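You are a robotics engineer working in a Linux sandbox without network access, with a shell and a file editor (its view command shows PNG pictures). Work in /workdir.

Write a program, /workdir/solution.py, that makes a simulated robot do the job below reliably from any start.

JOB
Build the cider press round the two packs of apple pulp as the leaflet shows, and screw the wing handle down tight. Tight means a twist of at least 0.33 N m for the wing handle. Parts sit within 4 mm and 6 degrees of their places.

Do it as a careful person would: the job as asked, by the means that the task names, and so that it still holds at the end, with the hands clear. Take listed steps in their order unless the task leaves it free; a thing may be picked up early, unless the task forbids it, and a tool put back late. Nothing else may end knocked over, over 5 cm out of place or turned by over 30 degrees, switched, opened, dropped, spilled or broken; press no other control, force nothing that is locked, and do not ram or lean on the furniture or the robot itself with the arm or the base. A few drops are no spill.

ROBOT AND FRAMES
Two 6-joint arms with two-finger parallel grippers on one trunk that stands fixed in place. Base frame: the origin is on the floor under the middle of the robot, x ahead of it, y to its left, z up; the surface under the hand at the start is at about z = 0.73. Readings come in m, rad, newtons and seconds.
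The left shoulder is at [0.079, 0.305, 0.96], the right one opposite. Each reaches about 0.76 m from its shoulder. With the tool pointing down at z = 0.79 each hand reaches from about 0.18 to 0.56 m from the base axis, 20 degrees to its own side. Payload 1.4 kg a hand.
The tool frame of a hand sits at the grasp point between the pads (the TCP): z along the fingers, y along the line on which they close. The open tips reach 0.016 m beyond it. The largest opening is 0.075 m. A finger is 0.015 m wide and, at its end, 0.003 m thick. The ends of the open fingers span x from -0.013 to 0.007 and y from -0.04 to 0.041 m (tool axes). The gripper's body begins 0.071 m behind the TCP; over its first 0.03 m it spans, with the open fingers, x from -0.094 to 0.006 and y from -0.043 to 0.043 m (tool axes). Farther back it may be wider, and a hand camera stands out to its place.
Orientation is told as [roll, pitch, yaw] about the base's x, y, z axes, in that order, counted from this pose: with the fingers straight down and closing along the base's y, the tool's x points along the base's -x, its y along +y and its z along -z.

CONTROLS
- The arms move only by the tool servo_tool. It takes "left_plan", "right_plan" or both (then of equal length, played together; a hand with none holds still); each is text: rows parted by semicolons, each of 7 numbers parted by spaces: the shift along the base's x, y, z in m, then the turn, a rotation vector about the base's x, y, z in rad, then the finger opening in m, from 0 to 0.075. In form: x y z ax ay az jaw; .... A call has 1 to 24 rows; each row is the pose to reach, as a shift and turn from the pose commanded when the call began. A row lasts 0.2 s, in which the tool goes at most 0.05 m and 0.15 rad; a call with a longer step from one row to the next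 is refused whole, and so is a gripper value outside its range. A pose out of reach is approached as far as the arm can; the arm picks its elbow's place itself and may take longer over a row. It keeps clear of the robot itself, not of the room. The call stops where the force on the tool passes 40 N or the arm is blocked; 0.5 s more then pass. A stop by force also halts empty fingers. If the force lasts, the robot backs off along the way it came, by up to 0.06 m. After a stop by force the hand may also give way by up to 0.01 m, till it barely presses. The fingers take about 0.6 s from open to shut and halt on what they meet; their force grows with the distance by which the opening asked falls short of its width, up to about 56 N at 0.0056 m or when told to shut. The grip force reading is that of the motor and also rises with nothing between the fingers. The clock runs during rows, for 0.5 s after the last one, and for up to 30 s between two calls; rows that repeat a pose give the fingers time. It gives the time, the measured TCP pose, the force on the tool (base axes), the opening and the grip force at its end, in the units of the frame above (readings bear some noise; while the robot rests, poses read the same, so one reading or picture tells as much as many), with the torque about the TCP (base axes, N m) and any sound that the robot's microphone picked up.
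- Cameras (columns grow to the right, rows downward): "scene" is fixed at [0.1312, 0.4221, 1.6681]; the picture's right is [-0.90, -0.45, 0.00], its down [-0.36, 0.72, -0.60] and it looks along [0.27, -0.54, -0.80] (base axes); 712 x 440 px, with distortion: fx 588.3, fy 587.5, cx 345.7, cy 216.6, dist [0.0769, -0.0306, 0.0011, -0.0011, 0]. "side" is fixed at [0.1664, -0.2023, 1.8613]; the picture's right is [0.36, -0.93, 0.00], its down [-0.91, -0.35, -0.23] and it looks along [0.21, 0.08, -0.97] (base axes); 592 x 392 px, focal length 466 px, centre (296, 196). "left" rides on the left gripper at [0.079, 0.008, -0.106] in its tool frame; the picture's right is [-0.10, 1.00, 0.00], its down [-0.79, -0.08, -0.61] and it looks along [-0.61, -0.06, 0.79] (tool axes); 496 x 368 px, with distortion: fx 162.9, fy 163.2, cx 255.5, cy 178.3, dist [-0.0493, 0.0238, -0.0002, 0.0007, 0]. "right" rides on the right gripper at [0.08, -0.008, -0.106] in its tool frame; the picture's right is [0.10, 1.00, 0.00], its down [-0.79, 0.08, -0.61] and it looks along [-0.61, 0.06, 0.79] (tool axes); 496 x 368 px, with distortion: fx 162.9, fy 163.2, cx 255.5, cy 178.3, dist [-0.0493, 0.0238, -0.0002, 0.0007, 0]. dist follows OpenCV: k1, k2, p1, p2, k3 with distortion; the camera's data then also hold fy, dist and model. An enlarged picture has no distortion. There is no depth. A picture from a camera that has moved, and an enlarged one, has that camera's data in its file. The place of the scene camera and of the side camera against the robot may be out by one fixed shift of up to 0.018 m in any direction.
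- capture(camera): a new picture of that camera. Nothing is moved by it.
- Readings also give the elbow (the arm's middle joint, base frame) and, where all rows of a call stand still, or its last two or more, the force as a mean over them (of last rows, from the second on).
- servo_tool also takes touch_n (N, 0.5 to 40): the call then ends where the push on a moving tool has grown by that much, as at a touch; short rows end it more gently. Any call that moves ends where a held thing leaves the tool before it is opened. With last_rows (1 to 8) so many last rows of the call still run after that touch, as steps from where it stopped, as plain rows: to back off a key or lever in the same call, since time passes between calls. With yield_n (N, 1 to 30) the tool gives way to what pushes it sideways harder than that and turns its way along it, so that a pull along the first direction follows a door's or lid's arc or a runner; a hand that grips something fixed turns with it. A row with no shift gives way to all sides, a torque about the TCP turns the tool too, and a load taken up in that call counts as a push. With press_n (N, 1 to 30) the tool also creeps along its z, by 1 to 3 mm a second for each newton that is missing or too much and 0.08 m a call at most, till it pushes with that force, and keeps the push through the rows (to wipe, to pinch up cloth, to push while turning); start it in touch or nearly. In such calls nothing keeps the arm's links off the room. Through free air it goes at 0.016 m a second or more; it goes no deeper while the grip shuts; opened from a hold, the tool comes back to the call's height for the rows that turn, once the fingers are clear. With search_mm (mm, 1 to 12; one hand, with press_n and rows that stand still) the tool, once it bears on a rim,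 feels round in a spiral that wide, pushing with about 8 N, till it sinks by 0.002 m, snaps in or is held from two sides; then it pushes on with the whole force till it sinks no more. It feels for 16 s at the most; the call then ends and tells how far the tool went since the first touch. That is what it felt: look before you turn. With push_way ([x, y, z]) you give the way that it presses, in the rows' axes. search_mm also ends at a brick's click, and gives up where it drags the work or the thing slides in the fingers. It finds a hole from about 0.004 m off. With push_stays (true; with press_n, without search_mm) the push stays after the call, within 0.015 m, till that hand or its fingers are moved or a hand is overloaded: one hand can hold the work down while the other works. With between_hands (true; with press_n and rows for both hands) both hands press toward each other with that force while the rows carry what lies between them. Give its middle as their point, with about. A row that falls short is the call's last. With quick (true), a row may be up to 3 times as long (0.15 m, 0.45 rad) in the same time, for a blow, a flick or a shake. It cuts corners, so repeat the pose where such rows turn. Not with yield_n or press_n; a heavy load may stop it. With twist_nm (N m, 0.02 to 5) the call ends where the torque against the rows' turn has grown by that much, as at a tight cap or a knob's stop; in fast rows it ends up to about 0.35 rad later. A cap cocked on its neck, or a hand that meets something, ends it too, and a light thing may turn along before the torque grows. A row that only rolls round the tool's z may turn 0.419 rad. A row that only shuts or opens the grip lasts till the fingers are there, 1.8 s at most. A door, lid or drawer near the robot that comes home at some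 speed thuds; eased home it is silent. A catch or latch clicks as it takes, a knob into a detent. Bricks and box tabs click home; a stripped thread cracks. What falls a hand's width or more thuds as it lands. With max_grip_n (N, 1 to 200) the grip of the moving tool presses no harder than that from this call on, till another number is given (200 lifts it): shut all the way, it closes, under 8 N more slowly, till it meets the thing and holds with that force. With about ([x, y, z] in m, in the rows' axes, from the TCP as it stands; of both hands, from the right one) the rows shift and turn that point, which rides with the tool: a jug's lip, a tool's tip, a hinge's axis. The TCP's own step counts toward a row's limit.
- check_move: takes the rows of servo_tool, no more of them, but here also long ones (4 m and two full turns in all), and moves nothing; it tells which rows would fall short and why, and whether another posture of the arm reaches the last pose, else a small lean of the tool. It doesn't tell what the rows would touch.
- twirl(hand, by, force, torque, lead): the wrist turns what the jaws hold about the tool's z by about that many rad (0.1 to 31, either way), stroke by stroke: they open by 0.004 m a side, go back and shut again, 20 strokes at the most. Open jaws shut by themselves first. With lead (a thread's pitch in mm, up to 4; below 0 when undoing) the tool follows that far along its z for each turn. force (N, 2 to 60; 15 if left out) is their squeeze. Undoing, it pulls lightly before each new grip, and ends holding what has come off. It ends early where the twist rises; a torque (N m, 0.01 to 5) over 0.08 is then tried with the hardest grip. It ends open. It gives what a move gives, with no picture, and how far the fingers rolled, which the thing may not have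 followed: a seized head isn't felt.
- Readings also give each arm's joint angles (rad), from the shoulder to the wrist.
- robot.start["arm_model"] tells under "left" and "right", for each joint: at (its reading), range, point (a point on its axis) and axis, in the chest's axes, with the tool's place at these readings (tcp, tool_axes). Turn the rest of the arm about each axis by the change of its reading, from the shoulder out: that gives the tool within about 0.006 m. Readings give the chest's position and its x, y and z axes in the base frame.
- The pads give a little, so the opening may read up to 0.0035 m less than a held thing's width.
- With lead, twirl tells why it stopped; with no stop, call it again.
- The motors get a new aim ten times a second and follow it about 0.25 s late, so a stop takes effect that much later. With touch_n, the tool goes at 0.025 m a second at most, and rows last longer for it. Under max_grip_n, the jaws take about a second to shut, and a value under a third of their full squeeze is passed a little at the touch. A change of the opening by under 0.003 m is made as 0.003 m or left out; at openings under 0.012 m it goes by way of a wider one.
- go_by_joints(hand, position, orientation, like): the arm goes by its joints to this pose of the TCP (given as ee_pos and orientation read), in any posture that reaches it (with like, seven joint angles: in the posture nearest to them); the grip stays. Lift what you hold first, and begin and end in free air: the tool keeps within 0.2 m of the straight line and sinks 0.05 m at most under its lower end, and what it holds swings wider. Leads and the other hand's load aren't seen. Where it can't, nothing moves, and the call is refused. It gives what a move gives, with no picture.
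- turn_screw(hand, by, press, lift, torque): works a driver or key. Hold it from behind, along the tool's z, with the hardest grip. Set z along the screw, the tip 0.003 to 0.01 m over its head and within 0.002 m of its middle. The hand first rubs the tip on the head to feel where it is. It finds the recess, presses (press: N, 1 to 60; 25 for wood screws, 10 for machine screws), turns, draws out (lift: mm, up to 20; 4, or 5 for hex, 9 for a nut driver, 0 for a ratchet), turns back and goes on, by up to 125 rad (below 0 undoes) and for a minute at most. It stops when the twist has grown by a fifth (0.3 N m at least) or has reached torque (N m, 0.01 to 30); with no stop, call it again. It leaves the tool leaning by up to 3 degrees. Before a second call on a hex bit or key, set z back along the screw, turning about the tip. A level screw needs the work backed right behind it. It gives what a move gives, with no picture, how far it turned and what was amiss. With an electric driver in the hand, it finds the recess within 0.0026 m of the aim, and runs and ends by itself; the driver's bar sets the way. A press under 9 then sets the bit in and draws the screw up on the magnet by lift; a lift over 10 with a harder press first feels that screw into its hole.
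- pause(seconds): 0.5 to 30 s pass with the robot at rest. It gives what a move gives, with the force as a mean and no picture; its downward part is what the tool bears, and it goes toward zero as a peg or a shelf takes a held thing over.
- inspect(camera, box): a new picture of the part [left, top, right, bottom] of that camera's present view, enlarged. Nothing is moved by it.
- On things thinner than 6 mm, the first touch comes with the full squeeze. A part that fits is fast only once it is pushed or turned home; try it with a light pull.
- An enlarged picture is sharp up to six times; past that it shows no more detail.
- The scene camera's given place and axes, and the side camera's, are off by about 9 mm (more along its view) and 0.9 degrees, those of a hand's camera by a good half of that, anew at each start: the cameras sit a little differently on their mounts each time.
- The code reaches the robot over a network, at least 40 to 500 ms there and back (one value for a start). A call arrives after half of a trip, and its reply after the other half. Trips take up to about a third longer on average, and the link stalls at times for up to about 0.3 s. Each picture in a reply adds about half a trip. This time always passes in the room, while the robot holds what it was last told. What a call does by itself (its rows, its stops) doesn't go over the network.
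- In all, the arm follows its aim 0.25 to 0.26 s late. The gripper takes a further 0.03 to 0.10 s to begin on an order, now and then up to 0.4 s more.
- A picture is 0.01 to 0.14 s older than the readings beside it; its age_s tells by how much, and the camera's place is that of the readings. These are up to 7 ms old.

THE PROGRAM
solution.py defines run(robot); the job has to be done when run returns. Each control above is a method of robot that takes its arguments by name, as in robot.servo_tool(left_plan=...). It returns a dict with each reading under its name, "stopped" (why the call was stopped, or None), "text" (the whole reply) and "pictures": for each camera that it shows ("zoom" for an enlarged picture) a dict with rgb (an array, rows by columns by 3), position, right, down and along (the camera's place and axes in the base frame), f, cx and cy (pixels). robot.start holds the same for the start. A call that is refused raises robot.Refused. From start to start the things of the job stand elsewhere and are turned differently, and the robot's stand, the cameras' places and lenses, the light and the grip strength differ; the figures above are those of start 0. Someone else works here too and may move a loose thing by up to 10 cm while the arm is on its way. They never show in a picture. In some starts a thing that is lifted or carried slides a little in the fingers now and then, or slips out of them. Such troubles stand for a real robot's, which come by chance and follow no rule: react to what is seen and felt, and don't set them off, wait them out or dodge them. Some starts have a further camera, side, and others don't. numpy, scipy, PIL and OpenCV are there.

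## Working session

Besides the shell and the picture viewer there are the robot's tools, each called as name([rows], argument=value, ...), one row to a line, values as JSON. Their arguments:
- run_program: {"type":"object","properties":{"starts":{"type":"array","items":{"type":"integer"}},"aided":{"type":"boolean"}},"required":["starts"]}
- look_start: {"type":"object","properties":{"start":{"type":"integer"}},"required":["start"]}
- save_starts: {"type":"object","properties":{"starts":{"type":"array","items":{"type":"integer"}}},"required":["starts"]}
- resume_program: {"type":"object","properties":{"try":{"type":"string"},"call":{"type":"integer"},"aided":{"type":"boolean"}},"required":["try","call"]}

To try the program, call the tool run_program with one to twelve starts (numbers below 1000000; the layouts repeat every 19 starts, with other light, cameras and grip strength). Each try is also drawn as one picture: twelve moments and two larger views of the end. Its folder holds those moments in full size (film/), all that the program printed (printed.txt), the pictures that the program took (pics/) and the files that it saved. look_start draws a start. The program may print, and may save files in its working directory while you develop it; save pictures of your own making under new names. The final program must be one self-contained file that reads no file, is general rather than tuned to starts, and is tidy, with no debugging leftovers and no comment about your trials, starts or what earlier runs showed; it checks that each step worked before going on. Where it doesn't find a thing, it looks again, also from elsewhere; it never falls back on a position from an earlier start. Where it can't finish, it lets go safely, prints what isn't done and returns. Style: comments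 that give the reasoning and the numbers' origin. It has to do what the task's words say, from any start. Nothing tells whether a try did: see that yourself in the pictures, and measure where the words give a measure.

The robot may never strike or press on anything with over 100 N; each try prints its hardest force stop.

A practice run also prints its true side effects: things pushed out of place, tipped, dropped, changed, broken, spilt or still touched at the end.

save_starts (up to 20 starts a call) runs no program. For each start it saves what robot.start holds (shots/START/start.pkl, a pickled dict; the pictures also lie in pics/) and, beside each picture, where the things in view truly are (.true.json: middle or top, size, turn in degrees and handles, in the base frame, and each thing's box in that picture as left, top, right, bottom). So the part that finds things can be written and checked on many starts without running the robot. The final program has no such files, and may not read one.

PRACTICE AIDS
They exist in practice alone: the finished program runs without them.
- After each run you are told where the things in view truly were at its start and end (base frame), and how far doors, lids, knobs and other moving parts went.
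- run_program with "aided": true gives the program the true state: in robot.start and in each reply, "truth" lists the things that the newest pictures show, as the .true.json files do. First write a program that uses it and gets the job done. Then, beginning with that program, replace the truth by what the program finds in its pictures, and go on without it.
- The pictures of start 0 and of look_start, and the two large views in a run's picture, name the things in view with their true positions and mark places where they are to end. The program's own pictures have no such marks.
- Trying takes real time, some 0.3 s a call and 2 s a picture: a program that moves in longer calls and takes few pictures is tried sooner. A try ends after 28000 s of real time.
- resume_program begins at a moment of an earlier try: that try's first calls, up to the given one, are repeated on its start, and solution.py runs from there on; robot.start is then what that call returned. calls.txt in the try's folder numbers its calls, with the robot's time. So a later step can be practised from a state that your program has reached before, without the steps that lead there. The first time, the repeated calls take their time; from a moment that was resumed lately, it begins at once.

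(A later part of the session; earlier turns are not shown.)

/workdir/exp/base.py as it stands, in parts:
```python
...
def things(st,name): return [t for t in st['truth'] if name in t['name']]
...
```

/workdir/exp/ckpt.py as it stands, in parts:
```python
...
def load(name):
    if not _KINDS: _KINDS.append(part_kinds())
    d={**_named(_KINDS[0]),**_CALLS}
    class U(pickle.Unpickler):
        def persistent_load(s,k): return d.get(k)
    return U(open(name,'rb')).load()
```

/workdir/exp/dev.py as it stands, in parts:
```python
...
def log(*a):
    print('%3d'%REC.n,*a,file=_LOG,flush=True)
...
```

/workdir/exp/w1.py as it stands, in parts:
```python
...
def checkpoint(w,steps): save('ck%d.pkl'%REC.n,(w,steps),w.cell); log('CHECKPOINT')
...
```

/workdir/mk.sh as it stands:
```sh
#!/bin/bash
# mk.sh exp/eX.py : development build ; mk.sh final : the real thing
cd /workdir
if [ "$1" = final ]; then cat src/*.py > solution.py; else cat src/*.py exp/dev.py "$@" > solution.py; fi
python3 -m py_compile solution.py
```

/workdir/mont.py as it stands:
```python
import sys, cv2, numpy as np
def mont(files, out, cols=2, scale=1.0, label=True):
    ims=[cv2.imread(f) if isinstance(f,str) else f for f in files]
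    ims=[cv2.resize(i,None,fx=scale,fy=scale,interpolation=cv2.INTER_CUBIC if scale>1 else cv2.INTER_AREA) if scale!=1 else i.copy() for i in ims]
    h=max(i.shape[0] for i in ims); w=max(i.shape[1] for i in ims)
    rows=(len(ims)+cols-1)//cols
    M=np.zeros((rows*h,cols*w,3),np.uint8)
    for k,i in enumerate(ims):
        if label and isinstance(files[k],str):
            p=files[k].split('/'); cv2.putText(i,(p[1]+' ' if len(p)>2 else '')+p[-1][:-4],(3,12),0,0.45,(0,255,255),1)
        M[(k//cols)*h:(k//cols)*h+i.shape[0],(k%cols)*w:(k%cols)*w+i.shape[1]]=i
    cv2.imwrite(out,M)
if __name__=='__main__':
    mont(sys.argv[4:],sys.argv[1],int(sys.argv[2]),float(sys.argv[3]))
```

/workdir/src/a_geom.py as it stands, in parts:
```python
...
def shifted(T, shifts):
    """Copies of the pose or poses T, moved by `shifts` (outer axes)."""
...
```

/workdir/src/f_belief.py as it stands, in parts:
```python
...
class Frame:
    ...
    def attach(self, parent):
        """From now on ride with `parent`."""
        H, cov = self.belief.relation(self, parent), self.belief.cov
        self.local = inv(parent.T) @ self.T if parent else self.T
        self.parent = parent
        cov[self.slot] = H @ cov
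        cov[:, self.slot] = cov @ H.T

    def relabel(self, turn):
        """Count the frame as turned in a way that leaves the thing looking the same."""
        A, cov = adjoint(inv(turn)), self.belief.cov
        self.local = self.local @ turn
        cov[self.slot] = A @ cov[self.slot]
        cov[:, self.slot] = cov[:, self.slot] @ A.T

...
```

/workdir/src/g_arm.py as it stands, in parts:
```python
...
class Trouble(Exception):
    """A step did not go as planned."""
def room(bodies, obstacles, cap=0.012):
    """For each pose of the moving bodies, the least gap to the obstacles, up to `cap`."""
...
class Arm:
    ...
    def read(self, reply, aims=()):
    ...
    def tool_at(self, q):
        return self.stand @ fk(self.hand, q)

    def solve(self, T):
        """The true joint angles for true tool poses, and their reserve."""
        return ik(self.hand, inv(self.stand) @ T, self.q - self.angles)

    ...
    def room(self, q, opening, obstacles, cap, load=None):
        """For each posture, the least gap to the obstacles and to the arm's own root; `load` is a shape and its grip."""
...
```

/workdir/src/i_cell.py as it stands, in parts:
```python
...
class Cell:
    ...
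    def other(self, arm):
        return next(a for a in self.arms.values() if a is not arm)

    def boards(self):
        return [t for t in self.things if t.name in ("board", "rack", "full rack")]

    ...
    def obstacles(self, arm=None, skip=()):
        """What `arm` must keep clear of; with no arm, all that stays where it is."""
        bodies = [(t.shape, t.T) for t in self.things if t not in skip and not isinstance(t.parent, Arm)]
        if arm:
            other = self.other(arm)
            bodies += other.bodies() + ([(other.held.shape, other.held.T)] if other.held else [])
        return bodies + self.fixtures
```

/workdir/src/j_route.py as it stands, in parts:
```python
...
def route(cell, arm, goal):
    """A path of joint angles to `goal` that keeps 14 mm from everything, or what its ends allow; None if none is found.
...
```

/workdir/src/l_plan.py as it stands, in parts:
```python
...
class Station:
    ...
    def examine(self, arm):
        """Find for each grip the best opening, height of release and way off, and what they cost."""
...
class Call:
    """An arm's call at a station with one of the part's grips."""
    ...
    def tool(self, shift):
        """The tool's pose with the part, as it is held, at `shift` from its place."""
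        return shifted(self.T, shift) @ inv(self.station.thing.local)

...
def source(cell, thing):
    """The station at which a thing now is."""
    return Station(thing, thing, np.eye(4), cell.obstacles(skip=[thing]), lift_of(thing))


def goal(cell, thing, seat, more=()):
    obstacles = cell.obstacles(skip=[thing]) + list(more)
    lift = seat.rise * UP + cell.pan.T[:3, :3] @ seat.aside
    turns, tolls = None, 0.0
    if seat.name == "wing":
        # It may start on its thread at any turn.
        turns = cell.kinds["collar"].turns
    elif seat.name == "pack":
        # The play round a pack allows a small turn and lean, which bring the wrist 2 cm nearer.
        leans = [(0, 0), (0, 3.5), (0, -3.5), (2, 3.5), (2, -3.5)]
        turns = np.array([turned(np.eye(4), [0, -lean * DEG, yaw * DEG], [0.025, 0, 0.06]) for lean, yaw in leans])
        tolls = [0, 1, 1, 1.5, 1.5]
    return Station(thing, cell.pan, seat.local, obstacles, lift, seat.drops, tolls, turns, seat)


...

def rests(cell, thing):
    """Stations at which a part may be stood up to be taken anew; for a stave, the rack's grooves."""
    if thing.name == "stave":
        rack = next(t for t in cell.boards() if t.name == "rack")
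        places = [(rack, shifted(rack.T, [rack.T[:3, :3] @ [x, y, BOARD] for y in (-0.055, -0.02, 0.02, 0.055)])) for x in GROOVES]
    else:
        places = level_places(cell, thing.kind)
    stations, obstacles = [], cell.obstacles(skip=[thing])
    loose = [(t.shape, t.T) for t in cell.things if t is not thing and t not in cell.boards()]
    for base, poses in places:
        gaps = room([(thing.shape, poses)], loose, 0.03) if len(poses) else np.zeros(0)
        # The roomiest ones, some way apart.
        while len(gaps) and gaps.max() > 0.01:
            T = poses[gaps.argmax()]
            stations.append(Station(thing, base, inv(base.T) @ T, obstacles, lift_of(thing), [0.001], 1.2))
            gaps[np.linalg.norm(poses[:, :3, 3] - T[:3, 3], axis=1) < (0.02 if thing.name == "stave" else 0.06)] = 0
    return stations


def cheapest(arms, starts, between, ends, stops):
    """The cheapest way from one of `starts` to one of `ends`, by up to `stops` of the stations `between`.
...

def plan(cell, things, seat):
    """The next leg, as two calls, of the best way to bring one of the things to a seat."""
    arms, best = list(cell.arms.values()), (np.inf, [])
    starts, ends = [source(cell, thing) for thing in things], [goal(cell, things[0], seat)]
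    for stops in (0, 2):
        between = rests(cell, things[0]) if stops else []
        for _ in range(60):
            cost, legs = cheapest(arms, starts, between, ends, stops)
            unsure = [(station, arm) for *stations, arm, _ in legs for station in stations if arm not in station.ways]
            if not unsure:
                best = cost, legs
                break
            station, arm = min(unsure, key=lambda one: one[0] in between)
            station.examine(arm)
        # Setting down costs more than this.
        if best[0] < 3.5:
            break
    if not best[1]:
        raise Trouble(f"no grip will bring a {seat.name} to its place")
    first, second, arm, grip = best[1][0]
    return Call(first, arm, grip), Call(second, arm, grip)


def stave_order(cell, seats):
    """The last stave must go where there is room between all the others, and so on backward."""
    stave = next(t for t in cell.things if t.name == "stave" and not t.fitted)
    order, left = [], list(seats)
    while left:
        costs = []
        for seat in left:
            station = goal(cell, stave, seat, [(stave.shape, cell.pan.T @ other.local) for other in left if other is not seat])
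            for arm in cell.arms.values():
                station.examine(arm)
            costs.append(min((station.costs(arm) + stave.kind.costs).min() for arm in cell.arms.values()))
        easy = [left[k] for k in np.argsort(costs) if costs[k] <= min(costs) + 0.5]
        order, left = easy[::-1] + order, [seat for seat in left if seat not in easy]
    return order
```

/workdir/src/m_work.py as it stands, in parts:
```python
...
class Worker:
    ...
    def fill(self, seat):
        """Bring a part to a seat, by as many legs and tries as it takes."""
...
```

```bash
cd /workdir; sed -n '/CHECKPOINT/,$p' runs/022_start1/log.txt | cut -c1-170 | head -150
```

```text
 54 CHECKPOINT
 54 PLAN pack 0 right w40 z74: [0.33 0.2 ] e36 o22 d0 c0.1 > [ 0.38 -0.15] e37 o22 d1 c1.3 REST 18s
 58   see 58 right pack q0.72 n23 s0 [ 0.  -0.1  0.1] [ 0.17  0.03 -0.01] 
 61   see 61 right pack q0.82 n17 s0 [ 1.1 -0.7 -0.3] [-0.07  0.03  0.19] 
 62   see 62 scene pack q0.68 n18 s0 [-0.6  0.9 -0.1] [ 0.1  -0.02 -0.58] 
 65 taken gap 40.0 width 40.0 F [-0.9  0.  -2.9] aim-read [ 0.8  7.1 17.9] grip 51.2
 66   see 66 right pack q0.77 n16 s0 [ 0.3 -1.4 -0.3] [-0.4  -0.3   0.52] 
 67   see 67 left pack q0.65 n28 s1 [ 0.8 -1.3 -0. ] [ 0.11 -0.    0.09] 
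 67 in hand [ 0.  -0.   1.3] [-0.67 -0.16 -0.19] 
 67    off [275.3 228.4  28.6] [  0.32  -1.83 156.96] F [-0.9  0.  -2.9] aim-read [ 0.8  7.1 17.9] gap 40.0 t 138.2
 70   see 70 scene pan q0.67 n46 s1 [ 0.  0. -0.] [-0.08  0.06  0.01] 
 70   see 70 scene pack q0.74 n22 s0 [-0.3  0.   0.5] [ 0.54 -0.17 -0.23] 
 71   see 71 right pan q0.68 n76 s4 [-1.1  0.7 -1.6] [-0.11  0.32  0.01] 
 71   see 71 right pack q0.79 n18 s0 [-0.1 -0.4 -0.1] [-0.11 -0.01  0.1 ] 
 72   see 72 left pan q0.73 n53 s2 [-2.2  0.2 -0.9] [ 0.05  0.26 -0.13] 
 72   see 72 left pack q0.74 n21 s0 [ 0.1 -0.3  0.3] [-0.09 -0.02  0.21] 
 72 in hand [ 0.2 -0.1  1.4] [-0.83  0.66 -0.14] 
 72    off [ 1.   0.7 28.8] [ 0.56 -0.81  0.13] F [-1.8 -0.6 -2. ] aim-read [6.9 1.6 5.8] gap 40.0 t 150.2
 77   see 77 scene pan q0.69 n35 s1 [ 0.   0.1 -0. ] [-0.08  0.03 -0.01] 
 77   see 77 scene pack q0.73 n22 s0 [ 0.  -0.1  0.2] [ 0.21 -0.11 -0.13] 
 78   see 78 right pan q0.65 n65 s2 [ 0.2  0.5 -0. ] [-0.08  0.15 -0.02] 
 78   see 78 right pack q0.79 n18 s0 [-0.  -0.3 -0.1] [-0.06 -0.01  0.06] 
 78 in hand [ 0.2 -0.2  1.9] [-0.87  1.01 -0.03] 
 78    off [-1.1  0.6  3.9] [ 0.12 -0.05 -0.03] F [ 1.1 -0.7 -3.5] aim-read [7.5 2.  9.5] gap 40.0 t 157.6
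 82 lower from off [0.9 0.3 4.4] [ 0.17 -0.06 -0.08] F [-0.2 -0.7 -2.2] aim-read [ 4.7 -0.9  6. ] gap 40.0 t 164.2
 83 lower to 0 True off [-0.   0.6  1.3] [ 0.18 -0.07 -0.13] F [-0.5  0.2 -1.7] aim-read [ 5.6 -0.4  6.1] gap 40.0 t 165.6
 83 lower from off [-0.   0.6  1.3] [ 0.18 -0.07 -0.13] F [-0.5  0.2 -1.7] aim-read [ 5.6 -0.4  6.1] gap 40.0 t 165.6
 83 lower to 0 True off [-0.   0.6  1.3] [ 0.18 -0.07 -0.13] F [-0.5  0.2 -1.7] aim-read [ 5.6 -0.4  6.1] gap 40.0 t 165.6
 86 PLAN pack 0 left w37 z84: [ 0.35 -0.14] e37 o22 d0 c0.1 > [0.46 0.03] e37 o22 d1 c0.2 SEAT 12s
 90   see 90 left pack q0.68 n26 s0 [ 0.2  1.  -1.2] [ 0.67 -0.4   0.17] 
 91   see 91 scene pack q0.64 n27 s1 [-0.2  0.9  0.4] [-0.41  0.01 -0.32] 
 96   see 96 left pack q0.73 n24 s0 [-0.3  0.5  0.4] [-0.06  0.03  0.13] 
100 taken gap 37.0 width 37.0 F [ 1.2 -0.3 -3.8] aim-read [  7.6 -10.6  23.6] grip 50.9
101   see 101 left pack q0.78 n18 s0 [-0.5 -2.6  0.2] [-1.17  0.25  0.2 ] 
102   see 102 scene pack q0.72 n26 s2 [-1.   0.4  1.6] [-0.01 -0.16 -0.62] 
102 in hand [-0.4 -0.4  1.2] [ 0.38 -1.15  0.26] 
102    off [-110.7 -132.   -10.3] [ 0.15 -0.21 49.54] F [ 1.2 -0.3 -3.8] aim-read [  7.6 -10.6  23.6] gap 37.0 t 210.5
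104   see 104 left pan q0.68 n107 s2 [-0.1  0.4 -0.6] [-0.03  0.25 -0.01] 
104   see 104 left pack q0.76 n18 s0 [ 0.1 -0.4 -0.4] [-0.02 -0.06  0.32] 
105   see 105 scene pan q0.66 n108 s0 [-0.  -0.1  0.1] [-0.02  0.04  0.01] 
105   see 105 scene pack q0.70 n23 s0 [ 0.1  0.4 -0.1] [ 0.23 -0.16 -0.07] 
106   see 106 right pan q0.71 n124 s3 [-1.6  0.2 -0.4] [0.17 0.01 0.06] 
106   see 106 right pack q0.73 n27 s1 [-0.4 -0.1 -0.4] [ 0.11  0.05 -0.26] 
106 in hand [-0.3 -0.6  2.3] [ 0.23 -0.68  0.34] 
106    off [14.3  0.6 33.8] [ 0.47 -0.6   0.46] F [-2.7  0.7 -2.7] aim-read [ 5.4 -7.7 13. ] gap 37.0 t 219.6
111   see 111 scene pan q0.63 n84 s0 [ 0.  -0.   0.1] [-0.04  0.03  0.02] 
111   see 111 scene pack q0.74 n23 s0 [-0.   0.1  0.5] [ 0.08 -0.15 -0.04] 
112   see 112 right pan q0.70 n127 s1 [-0.1  0.2 -0.3] [ 0.1  -0.04 -0.03] 
112   see 112 right pack q0.72 n31 s1 [-0.6 -0.1 -0.7] [ 0.12  0.17 -0.06] 
113   see 113 left pan q0.68 n112 s1 [-0.2  0.3 -0.2] [-0.02  0.12 -0.  ] 
113   see 113 left pack q0.76 n19 s0 [ 0.1 -0.1  0.2] [ 0.02 -0.03  0.1 ] 
113 in hand [-0.4 -0.6  2.4] [ 0.19 -0.34  0.29] 
113    off [-0.6 -0.2 24.4] [ 0.24 -0.13  0.01] F [-1.2  0.4 -1.4] aim-read [ 6.4 -7.5 13.4] gap 37.0 t 226.9
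117 lower from off [-0.2 -0.1 19.3] [-0.18  0.09 -0.03] F [-0.9 -0.4 -2.1] aim-read [ 6.2 -5.6 13.9] gap 37.0 t 233.7
118 lower to 10 True off [-0.1  0.1 10.4] [-0.18  0.07 -0.04] F [-0.2 -0.7 -1.3] aim-read [ 6.2 -5.8 11.7] gap 37.0 t 235.7
118 lower from off [-0.1  0.1 10.4] [-0.18  0.07 -0.04] F [-0.2 -0.7 -1.3] aim-read [ 6.2 -5.8 11.7] gap 37.0 t 235.7
119 lower to 0 True off [1.2 0.7 1. ] [-0.28  0.01  0.02] F [ 0.3  0.3 -2.4] aim-read [ 5.3 -6.7 11.1] gap 37.0 t 237.6
123   see 123 side pan q0.73 n144 s1 [-0.  -0.1  0.3] [ 0.04 -0.03 -0.02] 
123   see 123 side pack q0.70 n36 s0 [-0.6 -0.   0.2] [0.17 0.63 0.29] 
124   see 124 left pan q0.71 n104 s3 [ 0.2 -0.1  1.4] [-0.23  0.01 -0.08] 
124   see 124 left pack q0.76 n18 s0 [ 0.3  0.5 -0.1] [ 0.49 -0.26  0.14] 
125   see 125 scene pan q0.63 n94 s0 [ 0. -0.  0.] [-0.06  0.01  0.02] 
125   see 125 scene pack q0.69 n26 s1 [-0.  -0.1  0.2] [-0.19 -0.23 -0.11] 
125 SEATED pack [ 0.3  1.1 -0.3] [-0.06  0.41  0.32] t 243.4
125 CHECKPOINT
125 PLAN pack 180 left w40 z84: [0.32 0.4 ] e68 o22 d0 c0.0 > [0.34 0.12] e67 o22 d1 c1.3 REST 20s
130   see 130 left pack q0.66 n33 s0 [-0.6  0.5  0.3] [ 0.02 -0.12  0.02] 
133   see 133 left pack q0.70 n33 s0 [0.  0.4 0.2] [-0.01 -0.1  -0.06] 
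136 taken gap 40.0 width 40.0 F [ 0.4  0.5 -3.1] aim-read [6.6 2.7 7.1] grip 50.8
137   see 137 left pack q0.72 n33 s0 [-0.1  0.1  0.4] [-0.02 -0.04 -0.03] 
138   see 138 side pack q0.78 n17 s0 [ 0.2 -0.2  0. ] [ 0.3  -0.13  0.02] 
138 in hand [-0.1  0.2 -1.3] [ 0.09 -0.26 -0.05] 
138    off [ 146.8 -228.7   31.3] [ 0.33 -1.49 98.33] F [ 0.4  0.5 -3.1] aim-read [6.6 2.7 7.1] gap 40.0 t 283.2
140   see 140 left pan q0.65 n103 s2 [ 0.4 -0.6  1. ] [-0.19  0.07 -0.19] 
140   see 140 left pack q0.72 n33 s0 [-0.2 -0.1  0.4] [-0.1   0.14  0.01] 
141   see 141 right pan q0.75 n18 s2 [ 1.7 -0.1  1.7] [ 0.04 -0.27 -0.01] 
141   see 141 right pack q0.68 n36 s1 [-0.5 -0.2 -0.5] [0.11 0.05 0.06] 
142   see 142 scene pan q0.52 n46 s2 [-0.1  0.2  0.2] [-0.    0.07 -0.07] 
142   see 142 scene pack q0.69 n28 s0 [-0.  -0.5 -0.1] [-0.04  0.05  0.01] 
142 in hand [ 0.1  0.3 -1.4] [-0.17 -0.17 -0.05] 
142    off [ 1.1  2.7 25.5] [-0.28  0.14  0.23] F [-2.5  0.5 -2.3] aim-read [ 4.  -1.9  3.7] gap 40.0 t 288.9
147   see 147 left pan q0.63 n95 s2 [-0.6 -0.2  0.3] [-0.03  0.15 -0.18] 
147   see 147 left pack q0.71 n33 s0 [-0.   0.1  0.2] [-0.17  0.01  0.04] 
148   see 148 right pan q0.74 n19 s1 [ 0.2 -0.1  0.3] [-0.02 -0.07  0.05] 
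148   see 148 right pack q0.68 n36 s1 [-0.3  0.  -0.4] [ 0.11 -0.03 -0.04] 
149   see 149 scene pan q0.53 n50 s1 [-0.1  0.1  0.1] [-0.01  0.07 -0.06] 
149   see 149 scene pack q0.68 n28 s0 [-0.1 -0.3 -0.1] [ 0.    0.05 -0.01] 
149 in hand [ 0.1  0.4 -1.3] [-0.23 -0.12 -0.07] 
149    off [ 0.  -0.7  5.6] [-0.06 -0.08  0.2 ] F [ 2.5  0.1 -3.5] aim-read [ 2.9 -3.6  5.9] gap 40.0 t 296.3
153 lower from off [0.7 0.4 3.7] [0.03 0.04 0.06] F [-0.5 -0.2 -2.3] aim-read [ 4.5 -3.4  6.2] gap 40.0 t 303.1
155 lower to 0 True off [-2.8  0.3  2. ] [ 0.04  0.51 -0.  ] F [-0.5  0.  -1.9] aim-read [ 2.  -2.2  2. ] gap 40.0 t 306.0
155 lower from off [-2.8  0.3  2. ] [ 0.04  0.51 -0.  ] F [-0.5  0.  -1.9] aim-read [ 2.  -2.2  2. ] gap 40.0 t 306.0
155 lower to 0 True off [-2.8  0.3  2. ] [ 0.04  0.51 -0.  ] F [-0.5  0.  -1.9] aim-read [ 2.  -2.2  2. ] gap 40.0 t 306.0
158 PLAN pack 180 right w37 z84: [0.32 0.1 ] e37 o22 d0 c0.0 > [ 0.41 -0.04] e37 o12 d1 c0.7 SEAT 12s
163   see 163 right pack q0.74 n24 s1 [ 0.8  1.8 -0.3] [ 0.42 -0.21 -0.19] 
164   see 164 scene pack q0.74 n35 s1 [-0.5 -1.  -0.5] [ 0.09 -0.07  0.03] 
166   see 166 right pack q0.75 n23 s0 [0.3 0.2 0.3] [0.02 0.05 0.06] 
167   see 167 scene pack q0.74 n34 s0 [-0.4 -0.2 -0.1] [-0.    0.02 -0.03] 
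170 taken gap 37.7 width 37.0 F [ 0.5  0.1 -4.2] aim-read [ 7.9 12.4 22.3] grip 50.6
171   see 171 right pack q0.77 n17 s0 [-0.5 -1.1  0.2] [-0.46  0.19  0.38] 
172   see 172 scene pack q0.74 n32 s0 [-0.1 -0.  -0. ] [-0.01 -0.07 -0.22] 
172 in hand [ 1.  -0.4  0.2] [-0.04 -0.43 -0.17] 
172    off [  47.  -142.6   -9.6] [  0.49  -0.19 -40.13] F [ 0.5  0.1 -4.2] aim-read [ 7.9 12.4 22.3] gap 37.7 t 347.8
174   see 174 left pan q0.71 n94 s1 [-0.8 -0.2 -0.1] [-0.06  0.11 -0.04] 
174   see 174 left pack q0.70 n28 s0 [-0.3 -0.6  0.6] [-0.3   0.02 -0.38] 
175   see 175 right pan q0.65 n87 s1 [ 0.3 -1.  -0.5] [-0.09 -0.14 -0.02] 
175   see 175 right pack q0.78 n17 s0 [ 0.1  0.2 -0.1] [ 0.11 -0.06  0.17] 
176   see 176 scene pan q0.60 n62 s2 [-0.1  0.1  0.2] [-0.05  0.08 -0.  ] 
176   see 176 scene pack q0.80 n24 s1 [-0.1  0.7 -0.2] [0.26 0.03 0.15] 
176 in hand [ 1.4 -0.6 -0.2] [ 0.1  -0.19 -0.12] 
176    off [14.4 -3.3 33.3] [0.27 0.02 0.02] F [-1.8 -0.6 -2.3] aim-read [ 5.3  4.5 10.1] gap 37.7 t 353.0
179   see 179 left pan q0.73 n113 s0 [-0.  -0.   0.1] [-0.01  0.01 -0.01] 
179   see 179 left pack q0.70 n28 s0 [-0.3  0.2  0.3] [ 0.11  0.04 -0.22] 
180   see 180 right pan q0.64 n94 s0 [0.1 0.2 0.1] [ 0.04 -0.04 -0.04] 
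180   see 180 right pack q0.80 n17 s0 [ 0.  -0.1  0.1] [-0.02 -0.03  0.02] 
180 in hand [ 1.1 -0.6 -0.4] [ 0.26 -0.12 -0.01] 
180    off [-0.7 -0.3 24. ] [-0.12 -0.02 -0.16] F [-1.3  0.4 -2. ] aim-read [3.8 3.6 9. ] gap 37.7 t 357.4
181 lower from off [ 0.3  0.6 20.9] [-0.1  -0.12 -0.17] F [ 0.9  1.  -2.1] aim-read [3.8 4.3 9.1] gap 37.7 t 359.7
182 lower to 10 True off [0.4 0.8 9.9] [-0.03 -0.16  0.26] F [-1.7  0.3 -2.2] aim-read [3.8 5.1 9.1] gap 37.7 t 361.7
182 lower from off [0.4 0.8 9.9] [-0.03 -0.16  0.26] F [-1.7  0.3 -2.2] aim-read [3.8 5.1 9.1] gap 37.7 t 361.7
183 lower to 0 True off [-1.3  1.1  0.9] [-0.02 -0.03  0.31] F [-0.9  0.1 -2.5] aim-read [2.3 5.2 8. ] gap 37.7 t 363.7
187   see 187 left pan q0.71 n92 s1 [-0.2 -0.1  0.1] [-0.01  0.01 -0.02] 
187   see 187 left pack q0.69 n29 s0 [ 0.2 -0.7  0.1] [ 0.4   0.19 -0.3 ] 
188   see 188 right pan q0.68 n93 s0 [0.3 0.1 0.3] [ 0.1  -0.05  0.08] 
188   see 188 right pack q0.73 n20 s0 [ 0.5  0.7 -0.4] [ 0.29 -0.12  0.27] 
189   see 189 side pan q0.72 n105 s0 [ 0.  -0.   0.2] [ 0.01 -0.05  0.03] 
189   see 189 side pack q0.72 n25 s0 [ 0.  -0.2  0.1] [ 0.07 -0.15 -0.1 ] 
189 SEATED pack [-0.4  0.2 -0.3] [ 0.66 -0.17 -0.01] t 369.1
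189 CHECKPOINT
189 PLAN stave 67 left w42 z98: [0.39 0.24] e44 o22 d0 c0.0 > [0.45 0.06] e45 o22 d1 c0.1 SEAT 2s
194   see 194 left stave q0.78 n18 s2 [ 0.4 -0.1  1.3] [ 0.09  0.86 -0.69] 
197   see 197 left stave q0.77 n18 s0 [-0.3 -0.   0.4] [-0.    0.17 -0.51] 
198   see 198 scene stave q0.73 n20 s4 [-1.2 -0.1  0.2] [-0.07 -0.68  1.08] 
201 taken gap 41.1 width 42.0 F [ 0.  -0.9 -1.4] aim-read [ 2.2 -0.2  4.1] grip 51.7
202   see 202 left stave q0.74 n22 s1 [-0.1  0.5  0.3] [0.38 0.55 0.1 ] 
202 in hand [-0.2 -0.1 -0. ] [-0.36  0.11  0.18] 
202    off [-170.6  -85.9   16.1] [ -0.4    0.99 101.74] F [ 0.  -0.9 -1.4] aim-read [ 2.2 -0.2  4.1] gap 41.1 t 411.6
204   see 204 left pan q0.66 n126 s1 [-0.4 -0.8  0. ] [-0.17 -0.03  0.03] 
204   see 204 left stave q0.66 n22 s0 [ 0.6 -0.1 -0.5] [ 0.05 -0.08  0.  ] 
204 in hand [-0.2 -0.2  0.5] [-0.37  0.08  0.2 ] 
204    off [-16.5   0.1  31.6] [0.15 0.35 0.72] F [-1.5  0.8  0.2] aim-read [ 0.9 -3.1  0.7] gap 41.1 t 417.1
206   see 206 left pan q0.68 n124 s1 [ 0.3 -0.2  0.3] [-0.1  -0.02  0.03] 
206   see 206 left stave q0.68 n22 s0 [ 0.5 -0.   0. ] [-0.01 -0.18  0.01] 
207   see 207 scene pan q0.67 n85 s1 [-0.2 -0.  -0.1] [-0.05  0.03 -0.01] 
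207   see 207 scene stave q0.77 n11 s1 [-0.4  0.1 -0. ] [ 0.02 -0.36  0.28] 
208   see 208 right pan q0.68 n64 s3 [-0.1 -1.1 -0.4] [-0.02 -0.26  0.18] 
208   see 208 right stave q0.66 n25 s1 [-0.  -0.2 -0.2] [-0.01 -0.19  0.05] 
208 in hand [ 0.4 -0.2 -0.1] [-0.57 -0.61 -0.03] 
208    off [ 0.8 -0.2 23.2] [-0.3  -0.91  0.05] F [-1.5  1.  -0.4] aim-read [ 0.2 -3.1  0.2] gap 41.1 t 419.4
212 lower from off [ 1.4  0.  20.6] [ 0.02 -0.   -0.28] F [ 0.3 -0.3 -0.9] aim-read [1.4 0.8 3.6] gap 41.1 t 426.2
```

```bash
cd /workdir; sed -n '/^212/,$p' runs/022_start1/log.txt | cut -c1-170 | grep -v "^ *File\|\^\^" | head -40; ls runs/022_start1/*.pkl; tail -3 runs/022_start1/calls.txt | cut -c1-200
```

```text
212 lower from off [ 1.4  0.  20.6] [ 0.02 -0.   -0.28] F [ 0.3 -0.3 -0.9] aim-read [1.4 0.8 3.6] gap 41.1 t 426.2
214 lower to 10 True off [ 0.3  0.4 10.2] [ 0.38 -0.18  0.22] F [1.1 0.2 0.6] aim-read [ 1.6 -0.4  0.1] gap 41.1 t 429.5
214 lower from off [ 0.3  0.4 10.2] [ 0.38 -0.18  0.22] F [1.1 0.2 0.6] aim-read [ 1.6 -0.4  0.1] gap 41.1 t 429.5
216 lower to 0 True off [-0.4  0.4  1. ] [ 0.57 -0.2   0.22] F [0.  0.2 0.5] aim-read [ 1.8 -1.2 -0.6] gap 41.1 t 432.8
220   see 220 left pan q0.69 n126 s1 [ 0.5 -0.2  0.4] [-0.13 -0.07  0.06] 
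220   see 220 left stave q0.74 n20 s0 [-0.1 -0.6 -0.3] [-0.44  0.54 -0.22] 
221   see 221 scene pan q0.63 n54 s0 [-0.1  0.  -0.1] [-0.    0.   -0.01] 
221   see 221 scene stave q0.74 n17 s0 [0.1 0.  0.1] [-0.   -0.29  0.35] 
221 SEATED stave [-0.  -0.  -0.3] [0.11 0.1  0.25] t 438.1
221 CHECKPOINT
221 PLAN stave -112 left w11 z106: [0.45 0.24] e45 o22 d0 c0.0 > [ 0.42 -0.06] e45 o22 d9 c0.5 SEAT 2s
224   see 224 left stave q0.64 n26 s4 [-1.3  0.8  2. ] [ 0.1  -0.08 -0.09] 
227   see 227 left stave q0.65 n18 s0 [-0.1  0.6  0.4] [-0.03  0.14  0.04] 
228   see 228 scene stave q0.77 n17 s2 [ 0.4 -1.6 -0.1] [-0.09 -0.03  0.02] 
234 taken gap 10.0 width 11.0 F [ 5.4  3.1 -1.4] aim-read [ 1.6 -0.1  5.9] grip 50.6
235   see 235 left stave q0.71 n20 s0 [0.3 0.6 0.5] [ 0.44 -0.15  0.07] 
235 in hand [-0.5 -0.  -0.6] [-0.16  0.52  0.04] 
235    off [381.  105.3 -22.7] [ -0.07  -0.11 -78.1 ] F [ 5.4  3.1 -1.4] aim-read [ 1.6 -0.1  5.9] gap 10.0 t 458.9
235 Traceback (most recent call last):
    try: main(REC,s)
    w.fill(steps[0][0]); steps[0].pop(0)
    self.put(self.carry(second))
    travel(self.cell, call.arm, call.tool(call.station.lift))
    raise Trouble(f"no free way for the {arm.hand} arm")
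<run_path>.Trouble: no free way for the left arm

runs/022_start1/ck125.pkl
runs/022_start1/ck189.pkl
runs/022_start1/ck221.pkl
runs/022_start1/ck54.pkl
runs/022_start1/rec.pkl
233 456.4 s servo_tool
234 458.9 s servo_tool
235 459.2 s inspect
```

View /workdir/runs/022_start1/film.png

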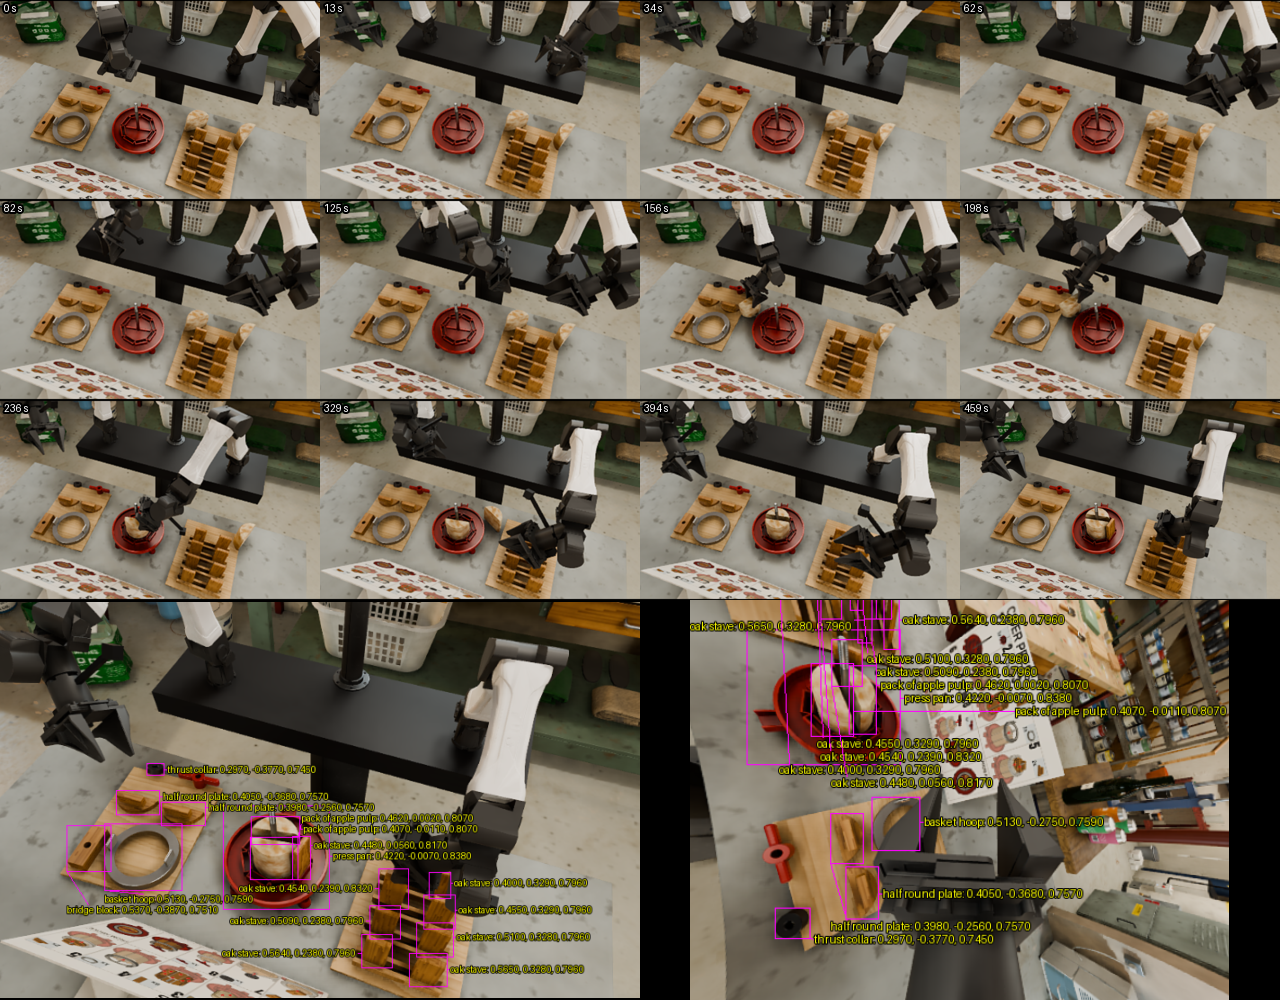

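```bash
cd /workdir; cat > /tmp/r1.py <<'EOF'
exec(open('/workdir/devlib.py').read())
import time
w,steps=load('/workdir/runs/022_start1/ck221.pkl'); c=w.cell; seat=steps[0][0]
a,b=plan(c,[t for t in c.things if t.name==seat.name and not t.fitted],seat)
arm=a.arm; th=a.station.thing; th.relabel(a.turn)
T=shifted(th.T@a.grip,[0,0,0.036]); th.local=shifted(th.T,[0,0,.036]); arm.q=arm.solve(T)[0]; arm.T=T; th.attach(arm); arm.held=th; arm.opening=0.010
q,r=arm.solve(b.tool(b.station.lift)); print(arm.q,q,r)
ob=c.obstacles(arm)
print(arm.room(np.array([arm.q,q]),0.01,ob,0.03,(th.shape,th.local)))
for up in (0,.02,.05,.085,.125):
    for qq in (arm.q,q):
        q2,r=arm.solve(shifted(arm.tool_at(qq),[0,0,up])); print(up,round(float(r),2),arm.room(q2[None],0.01,ob,0.03,(th.shape,th.local)),end=' ')
    print()
t=time.time(); p=route(c,arm,q); print(p is not None and len(p),time.time()-t)
EOF
OMP_NUM_THREADS=1 python3 /tmp/r1.py
```

```text
[ 0.0738  0.5895 -0.0389 -0.4585 -0.7836 -1.6848] [-0.9903  2.4081 -1.3306 -4.2151  0.0138 -2.3532] -10.786509273751804
[ 0.0137 -0.004 ]
0 0.44 [0.0137] 0 -1.12 [-0.004] 
0.02 0.37 [0.03] 0.02 -1.34 [-0.004] 
0.05 0.26 [0.03] 0.05 -1.44 [-0.0648] 
0.085 0.12 [0.03] 0.085 -1.49 [-0.0298] 
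0.125 -0.05 [0.03] 0.125 -1.52 [-0.0062] 
False 4.831856966018677
```

```bash
cd /workdir; python3 - <<'EOF'
p='/workdir/src/l_plan.py'; s=open(p).read()
i=s.index('def plan(cell'); j=s.index('def stave_order')
s=s[:i]+'''def best_way(cell, things, seat):
    """The cost and the legs of the best way to bring one of the things to a seat."""
    arms, best = list(cell.arms.values()), (np.inf, [])
    # Unless it is settled which of them goes, each stays in the way.
    obstacles = cell.obstacles(skip=things * (len(things) == 1))
    starts = [source(cell, thing) for thing in things]
    for stops in (0, 2):
        ends = [goal(cell, things[0], seat, obstacles, leeway=stops > 0)]
        between = rests(cell, things[0], obstacles) if stops else []
        for _ in range(60):
            cost, legs = cheapest(arms, starts, between, ends, stops)
            unsure = [(station, arm) for *stations, arm, _ in legs for station in stations if arm not in station.ways]
            if not unsure:
                best = cost, legs
                break
            station, arm = min(unsure, key=lambda one: one[0] in between)
            station.examine(arm)
        # Setting down costs more than this.
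        if best[0] < 3.5:
            break
    return best


def plan(cell, things, seat):
    """The next leg, as two calls, on the way of one of the things to a seat."""
    _, legs = best_way(cell, things, seat)
    if not legs and len(things) > 1:
        _, legs = min((best_way(cell, [thing], seat) for thing in things), key=lambda way: way[0])
    if not legs:
        raise Trouble(f"no grip will bring a {seat.name} to its place")
    first, second, arm, grip = legs[0]
    second.thing = first.thing
    return Call(first, arm, grip), Call(second, arm, grip)


'''+s[j:]
s=s.replace('''def goal(cell, thing, seat, more=()):
    obstacles = cell.obstacles(skip=[thing]) + list(more)
''','''def goal(cell, thing, seat, obstacles, leeway=False):
''')
s=s.replace('elif seat.name == "pack":','elif seat.name == "pack" and leeway:')
s=s.replace('''def rests(cell, thing):''','''def rests(cell, thing, obstacles):''')
s=s.replace('''    stations, obstacles = [], cell.obstacles(skip=[thing])
    loose = [(t.shape, t.T) for t in cell.things if t is not thing and t not in cell.boards()]
''','''    ground = [t.shape for t in cell.boards()] + [cell.fixtures[0][0]]
    stations, loose = [], [(shape, T) for shape, T in obstacles if shape not in ground]
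''')
s=s.replace('''            station = goal(cell, stave, seat, [(stave.shape, cell.pan.T @ other.local) for other in left if other is not seat])
''','''            others = [(stave.shape, cell.pan.T @ other.local) for other in left if other is not seat]
            station = goal(cell, stave, seat, cell.obstacles() + others)
''')
open(p,'w').write(s)
p='/workdir/exp/w1.py'; s=open(p).read()
s=s.replace('''        w.fill(steps[0][0]); steps[0].pop(0)
''','''        try: w.fill(steps[0][0])
        except Exception: checkpoint(w,steps); raise
        steps[0].pop(0)
''')
open(p,'w').write(s)
EOF
cat > lg <<'EOF'
#!/bin/bash
# lg RUN [pattern]: condensed log
f=$(ls -d /workdir/runs/$1* | head -1)/log.txt
grep -E "${2:-PLAN|SEATED|BAD|REVISED|False|>>|Trouble|Lost|Error|TROUBLE|WING}" $f | cut -c1-${W:-165}
EOF
chmod +x lg; echo "022 221" > resume.txt; ./mk.sh exp/w1.py
```

```text
(no output)
```

resume_program(try="022_start1", call=221)

```text
start 1: the program ran to its end; ended at 980 s after 336 calls; force stops 0; side effects: none; picture: runs/023_start1/film.png
truly, at the start (base frame, m): press pan middle [0.422, -0.007, 0.838], turned -80.0 degrees; oak stave middle [0.565, 0.328, 0.796], turned -91.0 degrees; oak stave middle [0.564, 0.238, 0.796], turned -91.0 degrees; oak stave middle [0.51, 0.328, 0.796], turned -91.0 degrees; oak stave middle [0.509, 0.238, 0.796], turned -91.0 degrees; oak stave middle [0.455, 0.329, 0.796], turned -91.0 degrees; oak stave middle [0.454, 0.239, 0.796], turned -91.0 degrees; oak stave middle [0.4, 0.329, 0.796], turned -91.0 degrees; oak stave middle [0.399, 0.239, 0.796], turned -91.0 degrees; pack of apple pulp middle [0.327, 0.394, 0.786], turned 158.0 degrees; half round plate middle [0.398, -0.256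, 0.757], turned -87.0 degrees; pack of apple pulp middle [0.324, 0.204, 0.786], turned 127.0 degrees; half round plate middle [0.405, -0.368, 0.757], turned -87.0 degrees; basket hoop middle [0.513, -0.275, 0.759], turned -87.0 degrees; bridge block middle [0.537, -0.387, 0.751], turned -87.0 degrees; thrust collar middle [0.297, -0.377, 0.745], turned -26.0 degrees
truly, at the end (base frame, m): press pan middle [0.422, -0.007, 0.838], turned -80.0 degrees; oak stave middle [0.382, -0.038, 0.817], turned -57.0 degrees; oak stave middle [0.486, 0.028, 0.817], turned -57.0 degrees; oak stave middle [0.374, 0.009, 0.817], turned 78.0 degrees; oak stave middle [0.401, 0.047, 0.817], turned 32.0 degrees; oak stave middle [0.495, -0.018, 0.817], turned -102.0 degrees; oak stave middle [0.421, -0.065, 0.817], turned -12.0 degrees; oak stave middle [0.468, -0.056, 0.817], turned -147.0 degrees; oak stave middle [0.448, 0.056, 0.817], turned 167.0 degrees; pack of apple pulp middle [0.407, -0.011, 0.807], turned 100.0 degrees; half round plate middle [0.398, -0.256, 0.757], turned -87.0 degrees; pack of apple pulp middle [0.462, 0.002, 0.807], turned -80.0 degrees; half round plate middle [0.374, -0.37, 0.757], turned -86.0 degrees; basket hoop middle [0.433, -0.006, 0.881], turned -80.0 degrees; bridge block middle [0.537, -0.387, 0.751], turned -87.0 degrees; thrust collar middle [0.297, -0.377, 0.745], turned -25.0 degrees
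Traceback (most recent call last):
  File "solution.py", line 2312, in run
    try: main(REC,s)
         ~~~~^^^^^^^
  File "solution.py", line 2362, in main
    try: w.fill(steps[0][0])
         ~~~~~~^^^^^^^^^^^^^
  File "solution.py", line 2239, in fill
    self.take(first)
    ~~~~~~~~~^^^^^^^
  File "solution.py", line 2325, in g
    r=f(self,*a,**k)
  File "solution.py", line 2147, in take
    self.see(thing, arm, grip[:3, 3], within)
    ~~~~~~~~^^^^^^^^^^^^^^^^^^^^^^^^^^^^^^^^^
  File "solution.py", line 2109, in see
    raise Lost(thing)
<run_path>.Lost: the plate is not where it was
```

```bash
cd /workdir; ./lg 023; tail -42 runs/023_start1/log.txt | cut -c1-150 | grep -v "^ *File\|\^\^" | head -34
```

```text
221 PLAN stave -112 left w11 z106: [0.45 0.24] e45 o22 d0 c0.0 > [ 0.42 -0.06] e45 o22 d9 c0.5 SEAT 2s
254 SEATED stave [-0.3  0.2 -0.5] [0.19 0.28 0.33] t 490.7
254 PLAN stave -67 right w11 z111: [0.4  0.32] e14 o22 d0 c0.0 > [ 0.46 -0.06] e15 o22 d9 c0.7 SEAT 2s
291 SEATED stave [ 0.1 -0.7 -0.6] [-0.87  0.06  0.05] t 554.9
291 PLAN stave -22 left w11 z105: [0.45 0.33] e52 o22 d0 c0.3 > [ 0.5  -0.01] e52 o22 d5 c0.6 SEAT 2s
329 SEATED stave [ 0.4  0.2 -0.4] [ 0.16 -0.11  0.01] t 614.0
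329 PLAN stave 112 left w11 z106: [0.51 0.24] e75 o22 d0 c0.0 > [0.4  0.05] e75 o22 d5 c0.4 SEAT 4s
363 SEATED stave [-0.1 -1.  -1.1] [-0.23 -0.33  0.08] t 668.1
363 PLAN stave 157 left w11 z106: [0.51 0.33] e67 o22 d0 c0.1 > [0.37 0.01] e67 o22 d5 c0.4 SEAT 2s
397 SEATED stave [-0.6 -0.6 -0.9] [-0.52 -0.03  0.23] t 724.4
397 PLAN stave 22 left w42 z111: [0.56 0.24] e59 o22 d0 c0.0 > [0.48 0.03] e60 o6 d9 c2.6 SEAT 2s
418 in hand [ 1.9 -0.1 -1.3] [ 0.58 -3.62  0.41] REVISED [0.49 0.03] e63 o6 d9 c2.9
426 lower to 10 False off [ 0.3 -0.2 16.2] [-0.5  -0.21 -0.  ] F [ 2.3 -2.1  4.7] aim-read [  1.3  -0.3 -13.6] gap 41.1 t 772.1
443 SEATED stave [ 0.3 -0.2 -1. ] [ 0.03 -0.83 -0.01] t 793.1
443 PLAN stave -157 left w42 z98: [0.56 0.33] e22 o22 d0 c0.0 > [0.45 0.23] e22 o22 d1 c1.3 REST 5s
473 PLAN stave -157 left w11 z106: [0.45 0.23] e37 o22 d0 c0.0 > [ 0.38 -0.03] e37 o22 d5 c0.4 SEAT 1s
511 SEATED stave [-0.1 -0.1 -0.6] [-0.29  0.22 -0.07] t 913.6
511 PLAN hoop 0 right w5 z32: [ 0.51 -0.34] e45 o22 d0 c0.8 > [ 0.44 -0.07] e45 o22 d5 c0.4 SEAT 0s
526 in hand [ 2.  -0.  -2.7] [ 0.1  -0.31  0.06] REVISED [ 0.45 -0.07] e45 o22 d5 c0.4
542 SEATED hoop [ 2.1  1.6 -1.5] [-0.01  0.28  0.4 ] t 965.3
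542 PLAN plate 0 right w59 z28: [ 0.4  -0.37] e35 o15 d0 c0.5 > [ 0.46 -0.  ] e37 o15 d12 c1.4 SEAT 1s
545   see 545 right plate q0.35 n30 s7 [ 0.1 -2.9 -2.4] [-0.07  0.37  0.35] BAD
546   see 546 scene plate q0.14 n40 s5 [ 3.2 -0.8 -0.2] [-0.04  0.04 -0.83] BAD
547   see 547 side plate q0.14 n22 s0 [-0.3 -0.7  0.1] [0.02 0.1  0.81] BAD
552   see 552 scene plate q0.26 n40 s3 [-1.9  0.9  0.8] [-0.43  0.18 -2.3 ] BAD
553   see 553 left plate q0.23 n27 s5 [-2.6 -0.8  1.8] [0.25 0.44 1.23] BAD
555   see 555 scene plate q0.20 n32 s2 [-1.7 -0.4  0.8] [0.03 0.   0.44] BAD
556   see 556 side plate q0.20 n15 s1 [ 1.3 -0.8  0. ] [ 0.06 -0.07  0.67] BAD
557   see 557 left plate q0.22 n24 s0 [-0.2  0.2  0. ] [-0.06  0.12 -0.36] BAD
    raise Lost(thing)
<run_path>.Lost: the plate is not where it was
534 lower from off [ 1.3  1.  16.4] [ 0.24 -0.3   0.09] F [-0.5  0.1 -2. ] aim-read [ 6.7  2.7 11. ] gap 5.6 t 954.9
536 lower to 8 True off [-0.8 -0.   7.8] [0.11 0.17 0.04] F [ 0.8 -0.2 -0.1] aim-read [5.1 1.8 5.8] gap 5.6 t 958.2
536 lower from off [-0.8 -0.   7.8] [0.11 0.17 0.04] F [ 0.8 -0.2 -0.1] aim-read [5.1 1.8 5.8] gap 5.6 t 958.2
537 lower to 4 True off [-0.3  0.3  4. ] [0.15 0.11 0.06] F [-0.7 -1.4 -1.4] aim-read [5.3 2.5 6.5] gap 5.6 t 959.6
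541   see 541 left pan q0.66 n29 s2 [-0.3  0.3  0. ] [-0.   -0.03 -0.04] 
541   see 541 left hoop q0.65 n79 s2 [ 0.3  1.3 -2.1] [-0.37  0.41  0.17] 
542   see 542 scene pan q0.71 n33 s0 [-0.1  0.1  0.1] [-0.02  0.04 -0.02] 
542   see 542 scene hoop q0.49 n83 s5 [ 0.3 -0.6 -0.1] [-0.09  0.33 -0.04] 
542 SEATED hoop [ 2.1  1.6 -1.5] [-0.01  0.28  0.4 ] t 965.3
542 CHECKPOINT
542 PLAN plate 0 right w59 z28: [ 0.4  -0.37] e35 o15 d0 c0.5 > [ 0.46 -0.  ] e37 o15 d12 c1.4 SEAT 1s
545   see 545 right plate q0.35 n30 s7 [ 0.1 -2.9 -2.4] [-0.07  0.37  0.35] BAD
546   see 546 scene plate q0.14 n40 s5 [ 3.2 -0.8 -0.2] [-0.04  0.04 -0.83] BAD
547   see 547 side plate q0.14 n22 s0 [-0.3 -0.7  0.1] [0.02 0.1  0.81] BAD
548   see 548 right plate q0.50 n24 s8 [-16.3  -4.   -3.1] [ 1.2  -1.19  5.19] 
551   see 551 right plate q0.45 n23 s4 [1.4 0.6 1.4] [-0.26 -0.36  0.03] 
552   see 552 scene plate q0.26 n40 s3 [-1.9  0.9  0.8] [-0.43  0.18 -2.3 ] BAD
553   see 553 left plate q0.23 n27 s5 [-2.6 -0.8  1.8] [0.25 0.44 1.23] BAD
554   see 554 right plate q0.46 n24 s1 [ 4.4  2.3 -0.2] [-1.92  2.99 -5.47] 
555   see 555 scene plate q0.20 n32 s2 [-1.7 -0.4  0.8] [0.03 0.   0.44] BAD
556   see 556 side plate q0.20 n15 s1 [ 1.3 -0.8  0. ] [ 0.06 -0.07  0.67] BAD
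557   see 557 left plate q0.22 n24 s0 [-0.2  0.2  0. ] [-0.06  0.12 -0.36] BAD
557 CHECKPOINT
557 Traceback (most recent call last):
    try: main(REC,s)
    try: w.fill(steps[0][0])
    self.take(first)
    r=f(self,*a,**k)
    self.see(thing, arm, grip[:3, 3], within)
    raise Lost(thing)
<run_path>.Lost: the plate is not where it was
```

```bash
cd /workdir; head -3 runs/023_start1/calls.txt; tail -2 runs/023_start1/calls.txt; ls -l --time-style=full-iso runs/022_start1/*.pkl runs/023_start1/*.pkl | awk '{print $7,$9,$5}' | sort; ls -ld --time-style=full-iso runs/022_start1/pics/* | head -2; awk '{print $4}' runs/023_start1/calls.txt | sort | uniq -c; du -sh runs; df -h /workdir | tail -1
```

```text
1 3.2 s servo_tool
2 3.5 s inspect
3 6.7 s servo_tool
556 979.7 s inspect
557 980.1 s inspect
09:25:58.288966454 runs/022_start1/ck54.pkl 1787097
09:29:28.912974152 runs/022_start1/ck125.pkl 1786819
09:32:42.176981215 runs/022_start1/ck189.pkl 1786507
09:34:05.208984250 runs/022_start1/ck221.pkl 1786191
09:34:28.632985106 runs/022_start1/rec.pkl 31303751
09:43:52.509005716 runs/023_start1/ck221.pkl 1786232
09:45:04.349008341 runs/023_start1/ck254.pkl 1785916
09:46:34.377011632 runs/023_start1/ck291.pkl 1785600
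09:48:01.457014814 runs/023_start1/ck329.pkl 1785284
09:49:22.405017773 runs/023_start1/ck363.pkl 1784968
09:50:40.461020626 runs/023_start1/ck397.pkl 1784652
09:52:20.141024269 runs/023_start1/ck443.pkl 1784335
09:54:57.393030016 runs/023_start1/ck511.pkl 1784013
09:56:03.313032426 runs/023_start1/ck542.pkl 1783691
09:56:22.841033140 runs/023_start1/rec.pkl 29537763
09:56:22.913033142 runs/023_start1/ck557.pkl 1783681
-rw-r--r-- 1 agent agent    276 1970-01-01 00:00:00.000000000 +0000 runs/022_start1/pics/000_left.json
-rw-r--r-- 1 agent agent 248484 1970-01-01 00:00:00.000000000 +0000 runs/022_start1/pics/000_left.png
      6 capture
    183 inspect
    368 servo_tool
2.0G	runs
/dev/vda        252G  3.7G   78G   5% /
```

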